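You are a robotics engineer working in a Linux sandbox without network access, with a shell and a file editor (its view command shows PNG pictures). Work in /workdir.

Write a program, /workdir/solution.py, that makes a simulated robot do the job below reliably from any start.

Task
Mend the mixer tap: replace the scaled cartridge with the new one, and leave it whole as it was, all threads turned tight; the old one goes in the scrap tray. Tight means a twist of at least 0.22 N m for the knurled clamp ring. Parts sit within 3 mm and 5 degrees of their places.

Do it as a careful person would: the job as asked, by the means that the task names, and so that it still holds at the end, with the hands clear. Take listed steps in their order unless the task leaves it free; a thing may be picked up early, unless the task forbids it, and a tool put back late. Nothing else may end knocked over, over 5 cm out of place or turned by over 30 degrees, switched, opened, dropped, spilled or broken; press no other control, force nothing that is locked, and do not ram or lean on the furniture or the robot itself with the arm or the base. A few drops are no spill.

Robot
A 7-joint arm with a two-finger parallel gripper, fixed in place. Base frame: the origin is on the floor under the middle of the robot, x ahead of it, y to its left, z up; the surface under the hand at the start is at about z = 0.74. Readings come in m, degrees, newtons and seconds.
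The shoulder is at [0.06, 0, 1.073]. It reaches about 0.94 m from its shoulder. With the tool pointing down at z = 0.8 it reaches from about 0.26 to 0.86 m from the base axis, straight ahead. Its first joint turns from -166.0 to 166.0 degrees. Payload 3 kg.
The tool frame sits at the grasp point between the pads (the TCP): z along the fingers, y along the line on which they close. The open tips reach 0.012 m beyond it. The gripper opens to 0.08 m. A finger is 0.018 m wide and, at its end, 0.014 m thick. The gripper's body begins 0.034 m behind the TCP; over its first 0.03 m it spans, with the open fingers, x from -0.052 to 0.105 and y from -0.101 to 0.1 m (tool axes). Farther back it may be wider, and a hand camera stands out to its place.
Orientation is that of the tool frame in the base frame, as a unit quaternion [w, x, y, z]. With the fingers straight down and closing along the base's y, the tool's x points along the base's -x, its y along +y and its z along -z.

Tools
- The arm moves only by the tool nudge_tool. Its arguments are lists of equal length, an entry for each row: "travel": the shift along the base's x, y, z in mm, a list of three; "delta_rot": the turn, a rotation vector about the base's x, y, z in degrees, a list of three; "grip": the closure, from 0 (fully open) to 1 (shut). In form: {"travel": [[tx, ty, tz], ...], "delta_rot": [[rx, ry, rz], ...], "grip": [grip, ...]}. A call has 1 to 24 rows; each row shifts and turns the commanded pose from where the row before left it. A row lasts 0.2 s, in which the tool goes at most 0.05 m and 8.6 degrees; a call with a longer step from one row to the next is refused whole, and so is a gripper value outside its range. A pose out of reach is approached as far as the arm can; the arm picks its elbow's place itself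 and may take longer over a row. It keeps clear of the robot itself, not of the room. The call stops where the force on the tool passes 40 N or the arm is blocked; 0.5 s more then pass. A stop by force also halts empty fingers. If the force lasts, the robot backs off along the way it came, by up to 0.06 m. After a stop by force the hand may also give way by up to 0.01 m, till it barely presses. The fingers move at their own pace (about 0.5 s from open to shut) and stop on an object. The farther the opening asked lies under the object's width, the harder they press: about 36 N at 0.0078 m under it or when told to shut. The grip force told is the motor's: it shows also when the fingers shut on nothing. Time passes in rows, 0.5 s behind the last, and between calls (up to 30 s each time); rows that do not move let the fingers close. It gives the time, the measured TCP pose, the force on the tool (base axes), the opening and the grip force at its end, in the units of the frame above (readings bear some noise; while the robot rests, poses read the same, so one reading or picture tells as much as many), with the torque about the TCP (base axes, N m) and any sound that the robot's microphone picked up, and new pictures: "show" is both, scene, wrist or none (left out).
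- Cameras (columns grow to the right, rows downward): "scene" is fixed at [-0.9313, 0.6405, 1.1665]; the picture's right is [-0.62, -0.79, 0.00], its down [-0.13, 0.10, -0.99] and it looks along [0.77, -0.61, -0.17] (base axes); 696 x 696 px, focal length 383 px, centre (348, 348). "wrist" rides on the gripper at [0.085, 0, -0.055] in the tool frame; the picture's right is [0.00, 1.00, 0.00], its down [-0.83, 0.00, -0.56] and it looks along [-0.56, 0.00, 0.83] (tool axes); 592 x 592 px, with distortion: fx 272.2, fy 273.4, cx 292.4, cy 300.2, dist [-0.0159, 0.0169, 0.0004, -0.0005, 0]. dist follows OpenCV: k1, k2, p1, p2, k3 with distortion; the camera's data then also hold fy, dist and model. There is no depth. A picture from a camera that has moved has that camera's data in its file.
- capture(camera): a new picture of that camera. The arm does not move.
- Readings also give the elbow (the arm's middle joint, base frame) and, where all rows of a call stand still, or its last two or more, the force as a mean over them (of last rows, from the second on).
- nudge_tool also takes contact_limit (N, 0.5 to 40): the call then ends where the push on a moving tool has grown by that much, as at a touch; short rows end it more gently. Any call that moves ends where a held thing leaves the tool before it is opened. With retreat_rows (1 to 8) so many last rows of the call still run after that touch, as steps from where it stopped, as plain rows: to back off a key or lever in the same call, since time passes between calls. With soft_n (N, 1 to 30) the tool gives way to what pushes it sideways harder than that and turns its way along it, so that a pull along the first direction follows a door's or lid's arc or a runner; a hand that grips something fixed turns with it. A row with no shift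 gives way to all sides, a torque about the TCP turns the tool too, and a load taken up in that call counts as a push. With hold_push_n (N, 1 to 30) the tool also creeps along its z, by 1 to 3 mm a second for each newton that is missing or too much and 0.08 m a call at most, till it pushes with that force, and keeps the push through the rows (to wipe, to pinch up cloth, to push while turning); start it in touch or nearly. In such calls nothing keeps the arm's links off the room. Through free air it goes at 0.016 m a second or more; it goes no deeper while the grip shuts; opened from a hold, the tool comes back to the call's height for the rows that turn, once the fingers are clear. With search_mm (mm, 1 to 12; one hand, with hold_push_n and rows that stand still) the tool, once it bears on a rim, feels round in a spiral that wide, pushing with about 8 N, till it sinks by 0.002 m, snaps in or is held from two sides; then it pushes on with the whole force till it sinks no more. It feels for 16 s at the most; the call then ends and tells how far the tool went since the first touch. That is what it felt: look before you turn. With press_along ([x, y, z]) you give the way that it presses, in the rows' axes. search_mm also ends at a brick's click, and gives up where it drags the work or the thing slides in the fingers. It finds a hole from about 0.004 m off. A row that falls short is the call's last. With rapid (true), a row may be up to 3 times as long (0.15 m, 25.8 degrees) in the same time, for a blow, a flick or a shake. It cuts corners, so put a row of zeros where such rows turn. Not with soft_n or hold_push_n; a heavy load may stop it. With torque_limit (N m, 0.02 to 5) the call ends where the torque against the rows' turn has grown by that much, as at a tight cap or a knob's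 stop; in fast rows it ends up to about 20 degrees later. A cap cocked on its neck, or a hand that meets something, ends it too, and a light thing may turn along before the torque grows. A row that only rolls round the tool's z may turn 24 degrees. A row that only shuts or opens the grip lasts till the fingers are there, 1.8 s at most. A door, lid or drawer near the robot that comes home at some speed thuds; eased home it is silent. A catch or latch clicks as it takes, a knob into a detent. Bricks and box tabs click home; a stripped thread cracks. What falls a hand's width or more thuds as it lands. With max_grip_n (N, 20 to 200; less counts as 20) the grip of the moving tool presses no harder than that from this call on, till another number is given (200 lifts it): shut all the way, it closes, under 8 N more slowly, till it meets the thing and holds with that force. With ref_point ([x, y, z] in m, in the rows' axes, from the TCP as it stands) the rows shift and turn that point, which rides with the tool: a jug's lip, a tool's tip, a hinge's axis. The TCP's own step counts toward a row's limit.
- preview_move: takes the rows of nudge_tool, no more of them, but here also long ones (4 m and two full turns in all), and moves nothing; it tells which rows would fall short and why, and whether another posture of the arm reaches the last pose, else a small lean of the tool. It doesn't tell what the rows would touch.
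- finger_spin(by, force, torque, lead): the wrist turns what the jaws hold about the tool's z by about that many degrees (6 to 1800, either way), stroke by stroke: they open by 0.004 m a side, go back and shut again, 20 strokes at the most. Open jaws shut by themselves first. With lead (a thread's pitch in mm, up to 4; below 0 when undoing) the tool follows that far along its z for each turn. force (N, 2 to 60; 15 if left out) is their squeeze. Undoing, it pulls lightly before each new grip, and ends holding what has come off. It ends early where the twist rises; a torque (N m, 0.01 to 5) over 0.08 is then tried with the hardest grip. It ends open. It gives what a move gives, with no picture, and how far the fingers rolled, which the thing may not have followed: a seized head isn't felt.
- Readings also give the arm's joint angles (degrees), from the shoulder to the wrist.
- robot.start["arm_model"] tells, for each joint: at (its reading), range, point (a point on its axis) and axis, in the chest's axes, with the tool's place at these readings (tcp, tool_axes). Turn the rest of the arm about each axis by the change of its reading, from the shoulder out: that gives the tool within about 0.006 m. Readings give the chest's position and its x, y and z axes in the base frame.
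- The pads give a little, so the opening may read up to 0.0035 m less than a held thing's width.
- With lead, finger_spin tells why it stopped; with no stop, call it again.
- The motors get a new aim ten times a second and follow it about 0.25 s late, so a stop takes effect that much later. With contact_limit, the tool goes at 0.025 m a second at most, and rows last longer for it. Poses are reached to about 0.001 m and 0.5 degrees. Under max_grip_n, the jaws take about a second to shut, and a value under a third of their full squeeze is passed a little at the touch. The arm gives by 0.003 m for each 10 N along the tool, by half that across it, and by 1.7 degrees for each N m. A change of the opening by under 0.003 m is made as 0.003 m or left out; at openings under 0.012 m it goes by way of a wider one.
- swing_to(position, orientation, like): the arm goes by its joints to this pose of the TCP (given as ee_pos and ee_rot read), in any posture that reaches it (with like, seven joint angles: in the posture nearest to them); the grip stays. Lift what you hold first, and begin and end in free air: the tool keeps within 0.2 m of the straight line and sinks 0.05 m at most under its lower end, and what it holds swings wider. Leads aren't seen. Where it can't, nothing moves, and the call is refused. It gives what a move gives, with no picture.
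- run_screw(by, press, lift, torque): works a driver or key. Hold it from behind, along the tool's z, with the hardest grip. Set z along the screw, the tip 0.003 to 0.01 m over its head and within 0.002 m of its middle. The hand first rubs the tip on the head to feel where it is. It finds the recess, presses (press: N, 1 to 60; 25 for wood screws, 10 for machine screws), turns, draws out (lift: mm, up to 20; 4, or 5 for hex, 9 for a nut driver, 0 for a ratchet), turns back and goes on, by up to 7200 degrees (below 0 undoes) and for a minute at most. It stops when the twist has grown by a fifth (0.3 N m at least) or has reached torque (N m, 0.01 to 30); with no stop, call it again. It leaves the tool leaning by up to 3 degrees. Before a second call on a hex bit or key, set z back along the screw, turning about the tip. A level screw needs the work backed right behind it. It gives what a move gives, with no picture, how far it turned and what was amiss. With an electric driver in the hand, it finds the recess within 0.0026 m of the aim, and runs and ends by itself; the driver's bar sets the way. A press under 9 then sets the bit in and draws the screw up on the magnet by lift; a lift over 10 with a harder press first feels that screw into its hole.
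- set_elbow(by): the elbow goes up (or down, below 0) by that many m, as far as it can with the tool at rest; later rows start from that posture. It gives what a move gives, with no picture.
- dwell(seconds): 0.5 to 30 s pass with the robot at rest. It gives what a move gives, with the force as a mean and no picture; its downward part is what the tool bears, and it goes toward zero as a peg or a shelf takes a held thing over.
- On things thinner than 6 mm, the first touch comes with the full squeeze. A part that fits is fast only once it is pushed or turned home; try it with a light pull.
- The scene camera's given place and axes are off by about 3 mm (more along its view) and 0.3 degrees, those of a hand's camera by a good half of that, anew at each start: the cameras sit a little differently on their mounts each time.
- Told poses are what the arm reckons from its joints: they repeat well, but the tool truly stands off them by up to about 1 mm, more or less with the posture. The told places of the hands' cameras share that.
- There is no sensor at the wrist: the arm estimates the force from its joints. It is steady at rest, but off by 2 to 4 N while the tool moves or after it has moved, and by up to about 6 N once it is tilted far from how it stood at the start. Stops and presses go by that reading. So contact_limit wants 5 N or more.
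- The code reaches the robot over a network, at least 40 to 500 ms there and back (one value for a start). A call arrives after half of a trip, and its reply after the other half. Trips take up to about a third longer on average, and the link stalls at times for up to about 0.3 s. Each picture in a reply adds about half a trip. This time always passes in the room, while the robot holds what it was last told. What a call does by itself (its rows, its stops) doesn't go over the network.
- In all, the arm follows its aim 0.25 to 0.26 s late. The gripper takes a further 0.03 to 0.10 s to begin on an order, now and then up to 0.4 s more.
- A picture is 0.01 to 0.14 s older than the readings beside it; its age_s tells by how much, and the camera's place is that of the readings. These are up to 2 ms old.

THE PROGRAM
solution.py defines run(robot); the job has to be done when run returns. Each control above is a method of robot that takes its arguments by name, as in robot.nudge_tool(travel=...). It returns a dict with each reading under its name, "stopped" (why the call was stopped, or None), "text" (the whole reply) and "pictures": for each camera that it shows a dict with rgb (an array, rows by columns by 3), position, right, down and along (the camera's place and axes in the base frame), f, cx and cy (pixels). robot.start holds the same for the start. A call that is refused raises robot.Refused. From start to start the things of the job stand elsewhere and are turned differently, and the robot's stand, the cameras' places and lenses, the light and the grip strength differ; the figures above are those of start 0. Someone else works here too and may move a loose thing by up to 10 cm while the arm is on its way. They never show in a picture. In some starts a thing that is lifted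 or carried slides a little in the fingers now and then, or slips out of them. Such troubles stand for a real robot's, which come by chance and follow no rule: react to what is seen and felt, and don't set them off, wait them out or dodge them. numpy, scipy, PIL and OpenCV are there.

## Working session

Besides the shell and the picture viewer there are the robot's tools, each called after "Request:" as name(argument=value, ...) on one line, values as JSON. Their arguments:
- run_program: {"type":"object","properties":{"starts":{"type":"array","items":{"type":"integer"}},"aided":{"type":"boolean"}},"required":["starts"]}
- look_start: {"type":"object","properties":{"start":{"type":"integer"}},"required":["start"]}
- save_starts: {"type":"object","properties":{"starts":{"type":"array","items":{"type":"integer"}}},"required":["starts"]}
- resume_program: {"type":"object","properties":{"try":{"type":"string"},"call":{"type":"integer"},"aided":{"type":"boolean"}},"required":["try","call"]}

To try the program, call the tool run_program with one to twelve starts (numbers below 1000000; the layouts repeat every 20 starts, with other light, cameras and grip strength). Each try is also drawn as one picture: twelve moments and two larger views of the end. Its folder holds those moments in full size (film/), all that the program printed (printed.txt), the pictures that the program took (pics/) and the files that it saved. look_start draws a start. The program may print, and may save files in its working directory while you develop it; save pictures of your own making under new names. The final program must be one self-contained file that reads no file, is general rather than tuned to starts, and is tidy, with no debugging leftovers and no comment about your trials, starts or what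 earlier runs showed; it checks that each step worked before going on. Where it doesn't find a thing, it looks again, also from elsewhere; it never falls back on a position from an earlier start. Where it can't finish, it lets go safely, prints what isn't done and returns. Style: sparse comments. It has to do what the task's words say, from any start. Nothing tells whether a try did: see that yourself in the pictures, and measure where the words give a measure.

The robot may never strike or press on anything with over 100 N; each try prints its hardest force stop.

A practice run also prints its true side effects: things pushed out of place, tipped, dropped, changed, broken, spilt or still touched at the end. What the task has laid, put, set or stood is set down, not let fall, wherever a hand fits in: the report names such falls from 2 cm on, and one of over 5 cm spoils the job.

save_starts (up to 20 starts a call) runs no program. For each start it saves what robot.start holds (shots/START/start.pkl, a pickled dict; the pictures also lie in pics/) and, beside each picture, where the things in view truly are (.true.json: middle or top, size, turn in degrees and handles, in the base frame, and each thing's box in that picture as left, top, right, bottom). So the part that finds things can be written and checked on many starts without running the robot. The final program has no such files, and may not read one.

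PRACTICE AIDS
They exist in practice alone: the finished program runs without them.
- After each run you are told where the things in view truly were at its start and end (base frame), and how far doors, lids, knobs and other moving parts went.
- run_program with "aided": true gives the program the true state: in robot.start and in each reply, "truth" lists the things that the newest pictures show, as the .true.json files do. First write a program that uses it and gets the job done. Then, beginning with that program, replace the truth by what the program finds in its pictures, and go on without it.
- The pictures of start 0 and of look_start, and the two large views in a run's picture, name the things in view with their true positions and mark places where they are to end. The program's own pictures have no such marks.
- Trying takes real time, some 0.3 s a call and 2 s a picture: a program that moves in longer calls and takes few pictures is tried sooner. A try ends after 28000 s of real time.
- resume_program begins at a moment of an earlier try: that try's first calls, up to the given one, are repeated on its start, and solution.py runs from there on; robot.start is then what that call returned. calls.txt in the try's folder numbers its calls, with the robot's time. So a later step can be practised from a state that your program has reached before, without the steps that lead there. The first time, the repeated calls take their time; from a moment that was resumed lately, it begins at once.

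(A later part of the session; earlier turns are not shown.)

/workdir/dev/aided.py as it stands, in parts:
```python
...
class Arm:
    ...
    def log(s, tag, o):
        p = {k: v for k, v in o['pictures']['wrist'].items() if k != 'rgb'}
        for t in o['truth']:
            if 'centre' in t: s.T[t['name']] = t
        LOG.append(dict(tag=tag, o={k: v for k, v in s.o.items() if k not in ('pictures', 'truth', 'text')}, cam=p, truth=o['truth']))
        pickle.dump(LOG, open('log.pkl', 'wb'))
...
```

```bash
cd /workdir; ls; ls dev runs; cat dev/aided.py
```

```text
dev
pics
runs
shots
solution.py
start0
dev:
aided.py
base.py
e1.py
e10.py
e2.py
e3.py
e4.py
e5.py
e6.py
e7.py
e8.py
e9.py
lay.py
mont.py

runs:
002_start0
003_start0
004_start0
005_start0
006_start0
007_start0
008_start0
009_start0
010_start0
011_start0
012_start0
013_start0
014_start0
015_start1
016_start1
017_start12
017_start3
017_start5
017_start9
import math, pickle
import numpy as np
from scipy.spatial.transform import Rotation as Rot
Z = np.array([0, 0, 1.]); O = np.zeros(3); XY = np.array([1., 1, 0])
def turn(yaw): return Rot.from_euler('z', yaw, degrees=True)
def down(yaw, pitch=0.0): return turn(yaw) * Rot.from_euler('y', 180 - pitch, degrees=True)
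def frame(yaw):
    f = np.array([math.cos(math.radians(yaw)), math.sin(math.radians(yaw)), 0]); return f, np.array([-f[1], f[0], 0])
def wrap(a): return (a + 180) % 360 - 180
LOG = []
class Arm:
    def __init__(s, robot):
        s.r = robot; s.take(robot.start); s.grip = 0; s.sync(); s.T = {}
        s.log('start', robot.start)
    def log(s, tag, o):
        p = {k: v for k, v in o['pictures']['wrist'].items() if k != 'rgb'}
        for t in o['truth']:
            if 'centre' in t: s.T[t['name']] = t
        LOG.append(dict(tag=tag, o={k: v for k, v in s.o.items() if k not in ('pictures', 'truth', 'text')}, cam=p, truth=o['truth']))
        pickle.dump(LOG, open('log.pkl', 'wb'))
    def look(s, tag):
        s.log(tag, s.r.capture(camera='wrist'))
    def take(s, o):
        s.o = o; s.p = np.array(o['ee_pos']); w, x, y, z = o['ee_rot']; s.R = Rot.from_quat([x, y, z, w]); return o
    def yaw(s):
        x = s.R.apply([0, 1, 0]); y = math.degrees(math.atan2(-x[0], x[1]))
        return s.near(y, s.p, s.o['joint angles'][6])
    def near(s, y, p, j7=-45):
        est = math.degrees(math.atan2(p[1], p[0] - 0.06)) - j7
        return y + 360 * round((est - y) / 360)
    def sync(s):
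        s.cp = s.p.copy(); s.cy = s.yaw(); s.cl = (turn(-s.cy) * s.R * down(0).inv()).as_rotvec(degrees=True)
    def rows(s, tr, ro, g, **kw):
        o = s.take(s.r.nudge_tool(travel=[list(map(float, t)) for t in tr], delta_rot=[list(map(float, t)) for t in ro], grip=[float(g)] * len(tr), **kw))
        s.grip = g
        if o['stopped'] or 'heard' in o: print('  !', o['time'], o['stopped'], o.get('heard'))
        if o['stopped'] or 'hold_push_n' in kw or 'soft_n' in kw: s.sync()
        return o
    def still(s, n=1, g=None, **kw): return s.rows([O] * n, [O] * n, s.grip if g is None else g, **kw)
    def go(s, p=None, yaw=None, pitch=0.0, grip=None, step=35, rstep=8, **kw):
        p = s.cp if p is None else np.array(p, float)
        y0, l0 = s.cy, s.cl
        yaw = y0 if yaw is None else yaw
        g = s.grip if grip is None else grip
        d = (p - s.cp) * 1000
        l1 = np.array([0, -pitch, 0.0])
        n = max(1, math.ceil(np.linalg.norm(d) / step), math.ceil(math.hypot(yaw - y0, np.linalg.norm(l1 - l0)) / rstep))
        Rs = [turn(y0 + (yaw - y0) * k / n) * Rot.from_rotvec(l0 + (l1 - l0) * k / n, degrees=True) for k in range(n + 1)]
        rv = [(Rs[k + 1] * Rs[k].inv()).as_rotvec(degrees=True) for k in range(n)]
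        s.cp, s.cy, s.cl = p.copy(), yaw, l1
        for k in range(0, n, 24):
            m = min(24, n - k)
            o = s.rows([d / n] * m, rv[k:k + m], g, **kw)
            if 'out of reach' in o['text']: raise RuntimeError(o['text'])
            if o['stopped']: break
        return o
    def roll(s, by, rise=0.0, step=20, **kw):
        n = max(1, math.ceil(abs(by) / step))
        s.cp = s.cp + Z * rise; s.cy += by
        return s.rows([Z * rise * 1000 / n] * n, [Z * by / n] * n, s.grip, **kw)
    def say(s, tag):
        o = s.o
        print(tag, 't=%.0f' % o['time'], np.round(s.p, 4), 'yaw %.1f' % s.yaw(), 'F', o['wrist_force'], 'w', o['grip_width'], 'gf', o['grasp_force'])

NAME = dict(lever='mixer lever', shroud='mixer shroud', ring='knurled clamp ring', old='scaled cartridge', new='new cartridge')
GRIP = dict(lever=0.015, shroud=0.0135, ring=0.021, old=0.051, new=0.051)
SEAT = dict(lever=0.868, shroud=0.848, ring=0.841, old=0.811, new=0.811)
HALF = dict(lever=0.015, shroud=0.0095, ring=0.0095, old=0.034, new=0.034)
def run(robot):
    try: job(robot)
    except RuntimeError as e: print('FAILED', e)
    print(' ' * 3000)
def job(robot):
    a = Arm(robot)
    def pose(k):
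        t = a.T[NAME[k]]; y = t['yaw'] + 90; p = np.array(t['centre']) - Z * HALF[k]
        if k == 'lever': p = p + 0.035 * frame(y)[0]
        return p, y, t['tilt']
    def hand(k, tag):
        a.look(tag + ' ' + k); p, y, tilt = pose(k)
        rel = turn(-a.yaw()).apply(p - a.p) * 1000
        print('   hand', k, tag, 't=%.0f' % a.o['time'], np.round(rel, 1), 'dyaw %.0f' % wrap(y - a.yaw()), 'tilt', tilt, 'w', a.o['grip_width'], a.o['grasp_force'])
        if a.o['grip_width'] < 0.015:
            print('LOST', a.T[NAME[k]]); a.go(a.p * XY + Z * 1.0, grip=0); a.look('lost ' + k); print(a.T[NAME[k]])
            q = np.array(a.T[NAME[k]]['centre'])
            if q[2] > 0.7: a.go(q * XY + Z * 0.95); a.look('lost ' + k)
            raise RuntimeError('lost')
        return p, y
    c, fy, _ = pose('shroud'); c = c * XY; fy = a.near(fy, c); f, l = frame(fy)
    a.go(a.p * XY + Z * 1.12); a.go(c - 0.16 * f + Z * 1.1, fy); a.look('overview')
    a.go(c - 0.1 * f + 0.2 * l + Z * 1.0, fy); a.look('overview left')
    a.go(c - 0.1 * f - 0.12 * l + Z * 1.0, fy); a.look('overview right')
    for dy, z, r in ((-80, 0.95, 0), (0, 1.0, 0), (80, 0.95, 0), (160, 0.97, 0), (0, 0.93, 0)):
        a.go(c + Z * z, fy + dy); a.look('calib')
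    off = np.zeros(3)
    lo, hi = a.cy + a.o['joint angles'][6] - 100, a.cy + a.o['joint angles'][6] + 180
    def setdown(k, spot, yaw, z0=0.74, pitch=0):
        a.go(spot + Z * a.p[2], yaw, pitch); a.go(spot + Z * (z0 + GRIP[k] + 0.02), yaw, pitch); p, y = hand(k, 'low')
        a.go(a.cp + Z * (z0 + 0.003 + pitch * 0.0003 - p[2]), yaw, pitch, step=10)
        a.still(8, hold_push_n=4, press_along=[0, 0, -1]); a.say('set ' + k)
        a.still(1, 0.0 if k != 'old' else 0.4); a.go(a.p + Z * 0.05, yaw, pitch); a.look('parked ' + k); a.go(a.p * XY + Z * 0.93, yaw, pitch)
    def pull(k, yaw, pitch=0):
        a.go(c + off + Z * 0.93, yaw, pitch, grip=0); a.go(c + off + Z * (SEAT[k] + GRIP[k] + 0.03), yaw, pitch); a.look('on tap ' + k)
        a.go(c + off + Z * (SEAT[k] + GRIP[k]), yaw, pitch, step=15)
        if k == 'ring':
            a.still(1, 0.25); done = 0
            for i in range(9):
                a.roll(lo - a.cy); a.go(c + off + Z * (SEAT[k] + GRIP[k] + min(done * 1.5e-3 / 360, 0.0045))); a.still(1, 1)
                if i == 0:
                    T = []
                    for j in range(6): a.roll(4); T.append(a.o['torque'][2])
                    print('   undo', T)
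                by = hi - a.cy; a.roll(by, by * 1.5e-3 / 360); done += hi - lo; a.look('unscrew'); z = a.p[2]; f0 = a.o['wrist_force'][2]
                a.go(a.cp + Z * 0.005, step=2); print('   stroke', done, 'ring', pose(k), 'rose %.1f' % ((a.p[2] - z) * 1000), f0, a.o['wrist_force'], a.o['grip_width'])
                if a.p[2] - z > 0.0035: break
                a.go(a.cp - Z * 0.005); a.still(1, 0.25)
            else: raise RuntimeError('ring')
            yaw = a.cy
        else:
            a.still(1, 1); off[:] = (a.p - c) * XY; hand(k, 'seated')
        a.go(a.cp + Z * 0.02, yaw, pitch, step=5); a.go(a.cp * XY + Z * (0.89 + GRIP[k] - (0.03 if k == 'old' else 0)), yaw, pitch, step=20); hand(k, 'lifted')
    pull('lever', fy); setdown('lever', c - 0.2 * f - 0.13 * l, fy + 60)
    pull('shroud', fy); setdown('shroud', c - 0.2 * f - 0.01 * l, fy)
    pull('ring', fy); setdown('ring', c - 0.2 * f + 0.09 * l, fy)
    a.go(c - 0.1 * f - 0.12 * l + Z * 1.0, fy); a.look('overview right')
    t = np.array(a.T['scrap tray']['centre']) * XY; r = np.hypot(t[0], t[1]); pitch = 15 if r > 0.85 else 0
    pull('old', fy); t = np.array(a.T['scrap tray']['centre']) * XY
    setdown('old', t * (1 - (0.05 if pitch else 0.02) / r), a.near(math.degrees(math.atan2(t[1], t[0] - 0.06)), t), 0.744, pitch)
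    def pick(k):
        a.go(c * 0.5 + pose(k)[0] * XY * 0.5 + Z * 0.98, fy, grip=0); a.look('far ' + k)
        for h in (0.93, None, None):
            p, y, tilt = pose(k)
            y = a.near(y if k in ('lever', 'new') else fy, p)
            a.go(p * XY + off + Z * (h or p[2] + GRIP[k] + 0.05), y); a.look('approach ' + k)
            if not h and np.linalg.norm(pose(k)[0] - p) < 0.003: break
            if np.linalg.norm(pose(k)[0] - p) > 0.003: print('MOVED', k, p, pose(k))
        a.go(p + off + Z * GRIP[k], y, step=15); a.still(1, 1); hand(k, 'picked')
        a.go(a.cp * XY + Z * (0.89 + GRIP[k] - (0.03 if k == 'new' else 0))); hand(k, 'up')
    TOP = dict(new=0.848, ring=0.879, shroud=0.879, lever=0.879)
    def fit(k, push):
        a.go(c + off + Z * a.cp[2], fy); hand(k, 'over')
        for i in range(2):
            a.look('align ' + k); p, y, tilt = pose(k)
            tgt = np.array(a.T[NAME['new']]['centre']) * XY if k != 'new' else c
            h = dict(new=0.852, ring=0.866, shroud=0.866, lever=0.883)[k]
            a.go(a.cp + tgt + Z * h - p, a.cy + (wrap(fy - y) if k in ('new', 'lever') else 0), step=10)
        p, y = hand(k, 'aligned'); zt = a.p[2] - p[2] + SEAT[k] + (0.0045 if k == 'ring' else 0)
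        a.still(24, hold_push_n=7, soft_n=5); a.say('in %s rest %.1f' % (k, (a.p[2] - zt) * 1000))
        if a.p[2] - zt > 0.003:
            hand(k, 'stuck'); o = a.still(4, hold_push_n=10, search_mm=3); print(o['text'].split('\n')[-1]); a.say('search %s rest %.1f' % (k, (a.p[2] - zt) * 1000))
        if push:
            a.still(16, hold_push_n=push, soft_n=5); a.say('push %s rest %.1f' % (k, (a.p[2] - zt) * 1000))
            a.still(10, hold_push_n=2, soft_n=3)
        hand(k, 'home')
        if k == 'ring':
            done = 0
            for i in range(9):
                y0 = a.cy; by = lo - a.cy
                if i == 0: o = a.roll(by, step=10, hold_push_n=5)
                else: o = a.roll(by, by * 1.5e-3 / 360, step=15, torque_limit=0.3)
                done += y0 - a.yaw(); a.look('screw'); print('   stroke %.0f' % done, 'ring', pose(k), a.p, a.o['wrist_force'], a.o['torque'][2])
                if o['stopped'] and done > 700: break
                a.still(1, 0.25); a.roll(hi - a.cy); a.go(c + off + Z * (SEAT[k] + GRIP[k] + max(0.0045 - done * 1.5e-3 / 360, 0))); a.still(1, 1)
            a.still(1, 0.25); a.roll(fy + 40 - a.cy); a.go(c + off + Z * (SEAT[k] + GRIP[k]))
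            T = []
            for j in range(8): a.roll(-5); T.append(a.o['torque'][2])
            print('   free', T, np.mean(T)); a.roll(40); a.still(1, 1); T = []
            for j in range(10): a.roll(-5); T.append(a.o['torque'][2])
            print('   tight', T, np.mean(T)); a.roll(2)
        a.still(1, 0); a.go(a.p + Z * 0.035, fy); a.look('fitted ' + k); print('   =>', k, pose(k)); a.go(a.p * XY + Z * 0.94)
    for k, push in (('new', 12), ('ring', 0), ('shroud', 26), ('lever', 28)):
        pick(k); fit(k, push)
    a.go(c + Z * 1.0, fy); a.look('end'); print('DONE')
```

```bash
cd /workdir; cat dev/mont.py; cat dev/lay.py; ls runs/017_start3 runs/017_start3/pics | head -100; cat shots/0/pics/000_wrist.true.json
```

```text
import sys
from PIL import Image, ImageDraw
# mont.py out cols scale crop(l,t,r,b|-) files...
out, cols, sc, crop = sys.argv[1], int(sys.argv[2]), float(sys.argv[3]), sys.argv[4]
ims=[]
for f in sys.argv[5:]:
    im=Image.open(f).convert('RGB')
    if crop!='-': im=im.crop(tuple(map(int,crop.split(','))))
    im=im.resize((int(im.width*sc),int(im.height*sc)),Image.BICUBIC)
    ImageDraw.Draw(im).text((2,2),'/'.join(f.split('/')[-3::2]),fill=(255,255,0))
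    ims.append(im)
w,h=ims[0].size
W=Image.new('RGB',(w*cols,h*((len(ims)+cols-1)//cols)))
for i,im in enumerate(ims): W.paste(im,(w*(i%cols),h*(i//cols)))
W.save(out)
import json,pickle,math,numpy as np,cv2
tiles=[]
for s in range(20):
    d=pickle.load(open(f'shots/{s}/start.pkl','rb'))
    T={}
    for c in ['scene','wrist']:
        for t in json.load(open(f'shots/{s}/pics/000_{c}.true.json'))['things']: T[t['name']]=t
    c=np.array(T['mixer shroud']['centre']); c[2]=0.74; y=math.radians(T['mixer shroud']['yaw']+90)
    f=np.array([math.cos(y),math.sin(y),0]); l=np.array([-f[1],f[0],0])
    F,L=np.meshgrid(np.linspace(0.35,-0.55,225),np.linspace(0.75,-0.6,338),indexing='ij')
    P=c+F[...,None]*f+L[...,None]*l
    p=d['pictures']['scene']; D=P-p['position']; z=D@p['along']
    u=p['cx']+p['f']*(D@p['right'])/z; v=p['cy']+p['f']*(D@p['down'])/z
    im=cv2.remap(p['rgb'],u.astype('f4'),v.astype('f4'),cv2.INTER_LINEAR)
    def px(q): return int((0.75-(q-c)@l)/0.004),int((0.35-(q-c)@f)/0.004)
    b=px(np.array([0.06,0,0.74]))
    for r in (0.3,0.8): cv2.circle(im,b,int(r/0.004),(255,255,0),1)
    cv2.putText(im,str(s),(3,15),0,0.5,(255,255,0),1)
    tiles.append(im)
    g=lambda n:np.round([(np.array(T[n].get('centre',T[n].get('top')))-c)@f,(np.array(T[n].get('centre',T[n].get('top')))-c)@l],2) if n in T else None
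    print(s,'base',np.round([(-c)@f,(-c)@l],2),'r %.2f'%np.hypot(*c[:2]),'new',g('new cartridge'),'spare',g('spare parts tray'),'scrap',g('scrap tray'))
W=np.vstack([np.hstack(tiles[i*5:i*5+5]) for i in range(4)])
cv2.imwrite('/tmp/c.png',W[...,::-1])
runs/017_start3:
calls.txt
film
film.png
log.pkl
pics
printed.txt
solution.py

runs/017_start3/pics:
000_scene.json
000_scene.png
000_wrist.json
000_wrist.png
003_wrist.json
003_wrist.png
006_wrist.json
006_wrist.png
008_wrist.json
008_wrist.png
011_wrist.json
011_wrist.png
013_wrist.json
013_wrist.png
016_wrist.json
016_wrist.png
018_wrist.json
018_wrist.png
021_wrist.json
021_wrist.png
024_wrist.json
024_wrist.png
027_wrist.json
027_wrist.png
031_wrist.json
031_wrist.png
034_wrist.json
034_wrist.png
040_wrist.json
040_wrist.png
045_wrist.json
045_wrist.png
049_wrist.json
049_wrist.png
052_wrist.json
052_wrist.png
056_wrist.json
056_wrist.png
062_wrist.json
062_wrist.png
066_wrist.json
066_wrist.png
082_wrist.json
082_wrist.png
092_wrist.json
092_wrist.png
102_wrist.json
102_wrist.png
111_wrist.json
111_wrist.png
116_wrist.json
116_wrist.png
120_wrist.json
120_wrist.png
126_wrist.json
126_wrist.png
129_wrist.json
129_wrist.png
132_wrist.json
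132_wrist.png
136_wrist.json
136_wrist.png
139_wrist.json
139_wrist.png
143_wrist.json
143_wrist.png
148_wrist.json
148_wrist.png
152_wrist.json
152_wrist.png
154_wrist.json
154_wrist.png
156_wrist.json
156_wrist.png
160_wrist.json
160_wrist.png
162_wrist.json
162_wrist.png
164_wrist.json
164_wrist.png
165_wrist.json
165_wrist.png
167_wrist.json
167_wrist.png
169_wrist.json
169_wrist.png
174_wrist.json
174_wrist.png
177_wrist.json
177_wrist.png
{"time_s": 0.0, "things": [{"name": "new cartridge", "centre": [0.387, 0.384, 0.774], "size": [0.035, 0.037, 0.068], "yaw": 45.0, "tilt": 0, "foot_top_z": [0.74, 0.808], "box": [249, 210, 275, 241]}, {"name": "mixer shroud", "centre": [0.652, 0.32, 0.858], "size": [0.047, 0.047, 0.019], "yaw": -45.0, "tilt": 0, "foot_top_z": [0.848, 0.867], "box": [216, 379, 244, 398]}, {"name": "mixer lever", "centre": [0.627, 0.295, 0.883], "size": [0.044, 0.114, 0.03], "yaw": -45.0, "tilt": 0, "foot_top_z": [0.868, 0.898], "box": [190, 385, 241, 415]}, {"name": "spare parts tray", "centre": [0.479, 0.482, 0.745], "size": [0.13, 0.13, 0.011], "yaw": -42.0, "tilt": 0, "foot_top_z": [0.74, 0.751], "box": [272, 225, 372, 316]}]}
```

```bash
cd /workdir; cat > dev/logs.py <<'E'
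import pickle,glob,os,json,numpy as np,cv2
def load(run):
    L=pickle.load(open(f'/workdir/runs/{run}/log.pkl','rb'))
    fs=sorted(glob.glob(f'/workdir/runs/{run}/pics/*_wrist.png'))
    for e,f in zip(L,fs):
        e['file']=f; e['T']={t['name']:t for t in e['truth']}
    return L
def rgb(e): return cv2.imread(e['file'])[...,::-1].copy()
E
python3 -c "
import sys; sys.path.insert(0,'dev')
from logs import *
L=load('017_start3')
for i,e in enumerate(L): print(i,e['tag'],e['file'][-13:-10],np.round(e['o']['ee_pos'],3),list(e['T'].keys()) if i<4 else '')
print(L[1]['cam']); print(L[1]['truth'])
"; python3 dev/mont.py /tmp/a.png 3 1 - runs/017_start3/pics/{003,006,008,011,013,016}_wrist.png
```

```text
0 start 000 [0.242 0.436 1.09 ] ['new cartridge', 'mixer shroud', 'mixer lever', 'scrap tray', 'spare parts tray', 'yellow pyjama top']
1 overview 003 [0.54  0.135 1.1  ] ['new cartridge', 'mixer shroud', 'mixer lever', 'scrap tray', 'mixer tap body', 'spare parts tray']
2 overview left 006 [0.44 0.32 1.  ] ['new cartridge', 'mixer shroud', 'mixer lever', 'scrap tray', 'spare parts tray', 'mixer tap body']
3 overview right 008 [0.667 0.094 1.   ] ['new cartridge', 'mixer shroud', 'mixer lever', 'scrap tray', 'mixer tap body', 'mixer tap leaflet', 'spare parts tray']
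4 calib 011 [0.653 0.25  0.951] 
5 calib 013 [0.653 0.25  1.   ] 
6 calib 016 [0.653 0.25  0.95 ] 
7 calib 018 [0.652 0.25  0.97 ] 
8 calib 021 [0.653 0.25  0.93 ] 
9 on tap lever 024 [0.653 0.25  0.914] 
10 seated lever 027 [0.653 0.25  0.883] 
11 lifted lever 031 [0.653 0.25  0.905] 
12 low lever 034 [0.603 0.016 0.775] 
13 parked lever 040 [0.603 0.016 0.803] 
14 on tap shroud 045 [0.653 0.25  0.89 ] 
15 seated shroud 049 [0.652 0.25  0.86 ] 
16 lifted shroud 052 [0.652 0.25  0.902] 
17 low shroud 056 [0.518 0.1   0.772] 
18 parked shroud 062 [0.517 0.1   0.801] 
19 on tap ring 066 [0.652 0.25  0.891] 
20 unscrew 082 [0.652 0.249 0.862] 
21 unscrew 092 [0.652 0.249 0.863] 
22 unscrew 102 [0.652 0.249 0.865] 
23 unscrew 111 [0.652 0.25  0.866] 
24 lifted ring 116 [0.652 0.25  0.91 ] 
25 low ring 120 [0.447 0.172 0.782] 
26 parked ring 126 [0.447 0.172 0.808] 
27 overview right 129 [0.666 0.093 0.998] 
28 on tap old 132 [0.652 0.25  0.89 ] 
29 seated old 136 [0.653 0.25  0.861] 
30 lifted old 139 [0.653 0.25  0.909] 
31 low old 143 [0.78  0.038 0.813] 
32 parked old 148 [0.78  0.038 0.842] 
33 far new 152 [0.542 0.314 0.977] 
34 approach new 154 [0.435 0.378 0.925] 
35 approach new 156 [0.436 0.379 0.842] 
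36 picked new 160 [0.435 0.378 0.791] 
37 up new 162 [0.435 0.378 0.907] 
38 over new 164 [0.652 0.25  0.907] 
39 align new 165 [0.652 0.25  0.907] 
40 align new 167 [0.652 0.249 0.899] 
41 aligned new 169 [0.652 0.249 0.899] 
42 home new 174 [0.65  0.248 0.86 ] 
43 fitted new 177 [0.65  0.248 0.894] 
44 far ring 181 [0.549 0.21  0.979] 
45 approach ring 183 [0.448 0.172 0.93 ] 
46 approach ring 185 [0.447 0.172 0.811] 
47 picked ring 188 [0.448 0.173 0.761] 
48 up ring 190 [0.447 0.172 0.911] 
49 over ring 193 [0.653 0.25  0.91 ] 
50 align ring 194 [0.653 0.25  0.91 ] 
51 align ring 196 [0.651 0.249 0.888] 
52 aligned ring 198 [0.652 0.248 0.888] 
53 home ring 200 [0.652 0.25  0.867] 
54 screw 203 [0.652 0.249 0.867] 
55 screw 210 [0.652 0.25  0.863] 
56 screw 217 [0.652 0.25  0.861] 
57 screw 223 [0.652 0.25  0.86 ] 
58 screw 230 [0.653 0.249 0.858] 
59 fitted ring 259 [0.653 0.25  0.897] 
60 far shroud 262 [0.584 0.175 0.98 ] 
61 approach shroud 264 [0.517 0.101 0.93 ] 
62 approach shroud 266 [0.518 0.1   0.803] 
63 approach shroud 268 [0.514 0.117 0.804] 
64 picked shroud 271 [0.513 0.118 0.754] 
65 lost shroud 273 [0.514 0.118 1.001] 
66 lost shroud 275 [0.503 0.178 0.95 ] 
{'position': array([0.4803, 0.0741, 1.156 ]), 'right': array([-7.075e-01,  7.068e-01,  6.000e-04]), 'down': array([0.584 , 0.5842, 0.5636]), 'along': array([ 0.398 ,  0.3991, -0.826 ]), 'f': 272.2, 'cx': 292.4, 'cy': 300.2, 'fy': 273.4, 'dist': array([-0.0159,  0.0169,  0.0004, -0.0005,  0.    ]), 'model': 'radial', 'age_s': 0.103}
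[{'name': 'new cartridge', 'centre': [0.435, 0.377, 0.778], 'size': [0.035, 0.037, 0.068], 'yaw': 116.0, 'tilt': 0, 'foot_top_z': [0.744, 0.812]}, {'name': 'mixer shroud', 'centre': [0.652, 0.249, 0.858], 'size': [0.047, 0.047, 0.019], 'yaw': -45.0, 'tilt': 0, 'foot_top_z': [0.848, 0.867]}, {'name': 'mixer lever', 'centre': [0.627, 0.224, 0.883], 'size': [0.044, 0.114, 0.03], 'yaw': -45.0, 'tilt': 0, 'foot_top_z': [0.868, 0.898]}, {'name': 'scrap tray', 'top': [0.8, 0.04, 0.744], 'size': [0.148, 0.128], 'yaw': -21.0}, {'name': 'mixer tap body', 'centre': [0.633, 0.23, 0.794], 'size': [0.15, 0.163, 0.108], 'yaw': -45.0, 'tilt': 0, 'foot_top_z': [0.74, 0.848]}, {'name': 'spare parts tray', 'centre': [0.422, 0.347, 0.745], 'size': [0.13, 0.13, 0.011], 'yaw': -70.0, 'tilt': 0, 'foot_top_z': [0.74, 0.751]}, {'name': 'scrap tray', 'centre': [0.8, 0.04, 0.755], 'size': [0.16, 0.14, 0.03], 'yaw': -21.0, 'tilt': 0, 'foot_top_z': [0.74, 0.77]}]
```

View /tmp/a.png

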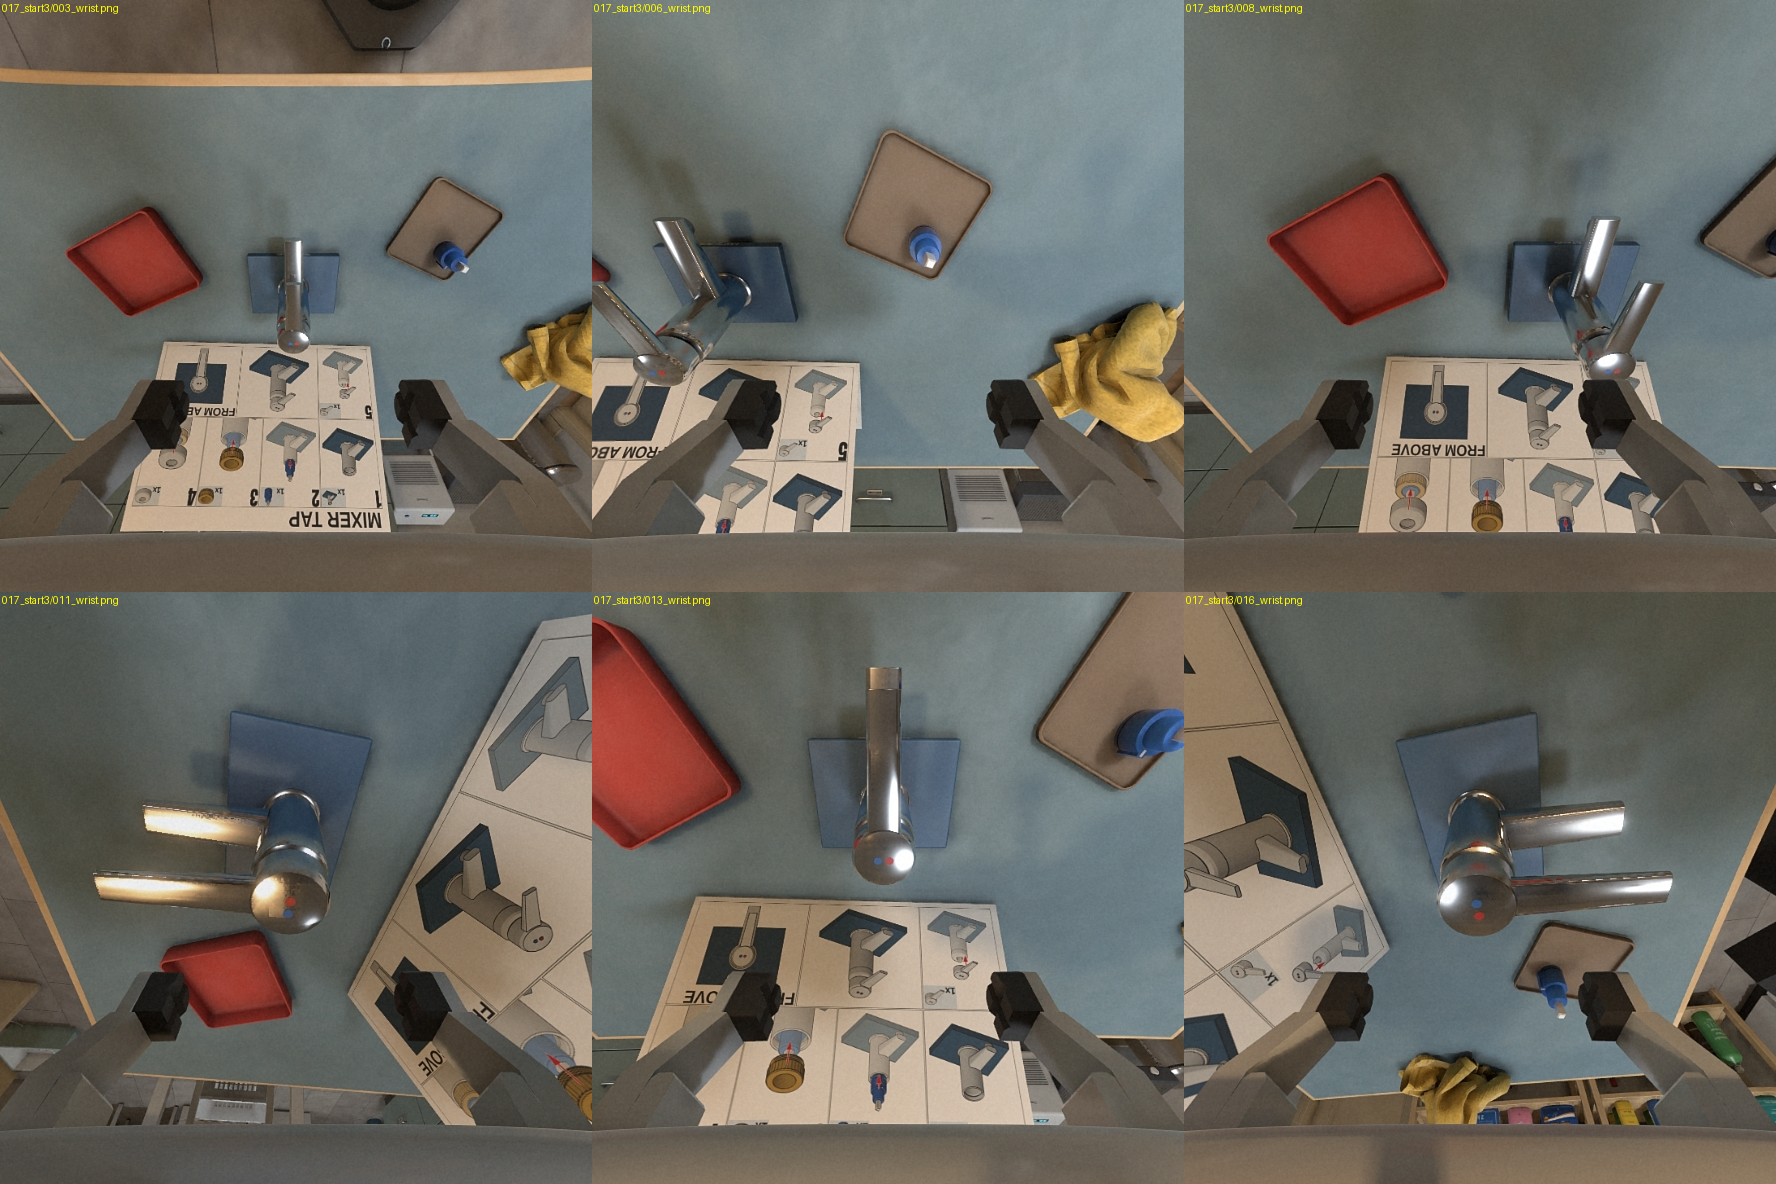

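```bash
cd /workdir; python3 dev/mont.py /tmp/a.png 4 0.8 - runs/017_start3/pics/{024,027,031,040,045,052,062,066,116,126,132,139}_wrist.png; python3 dev/mont.py /tmp/b.png 4 0.8 - runs/017_start3/pics/{148,152,154,156,162,164,169,177,183,185,198,259}_wrist.png
```

```text
(no output)
```

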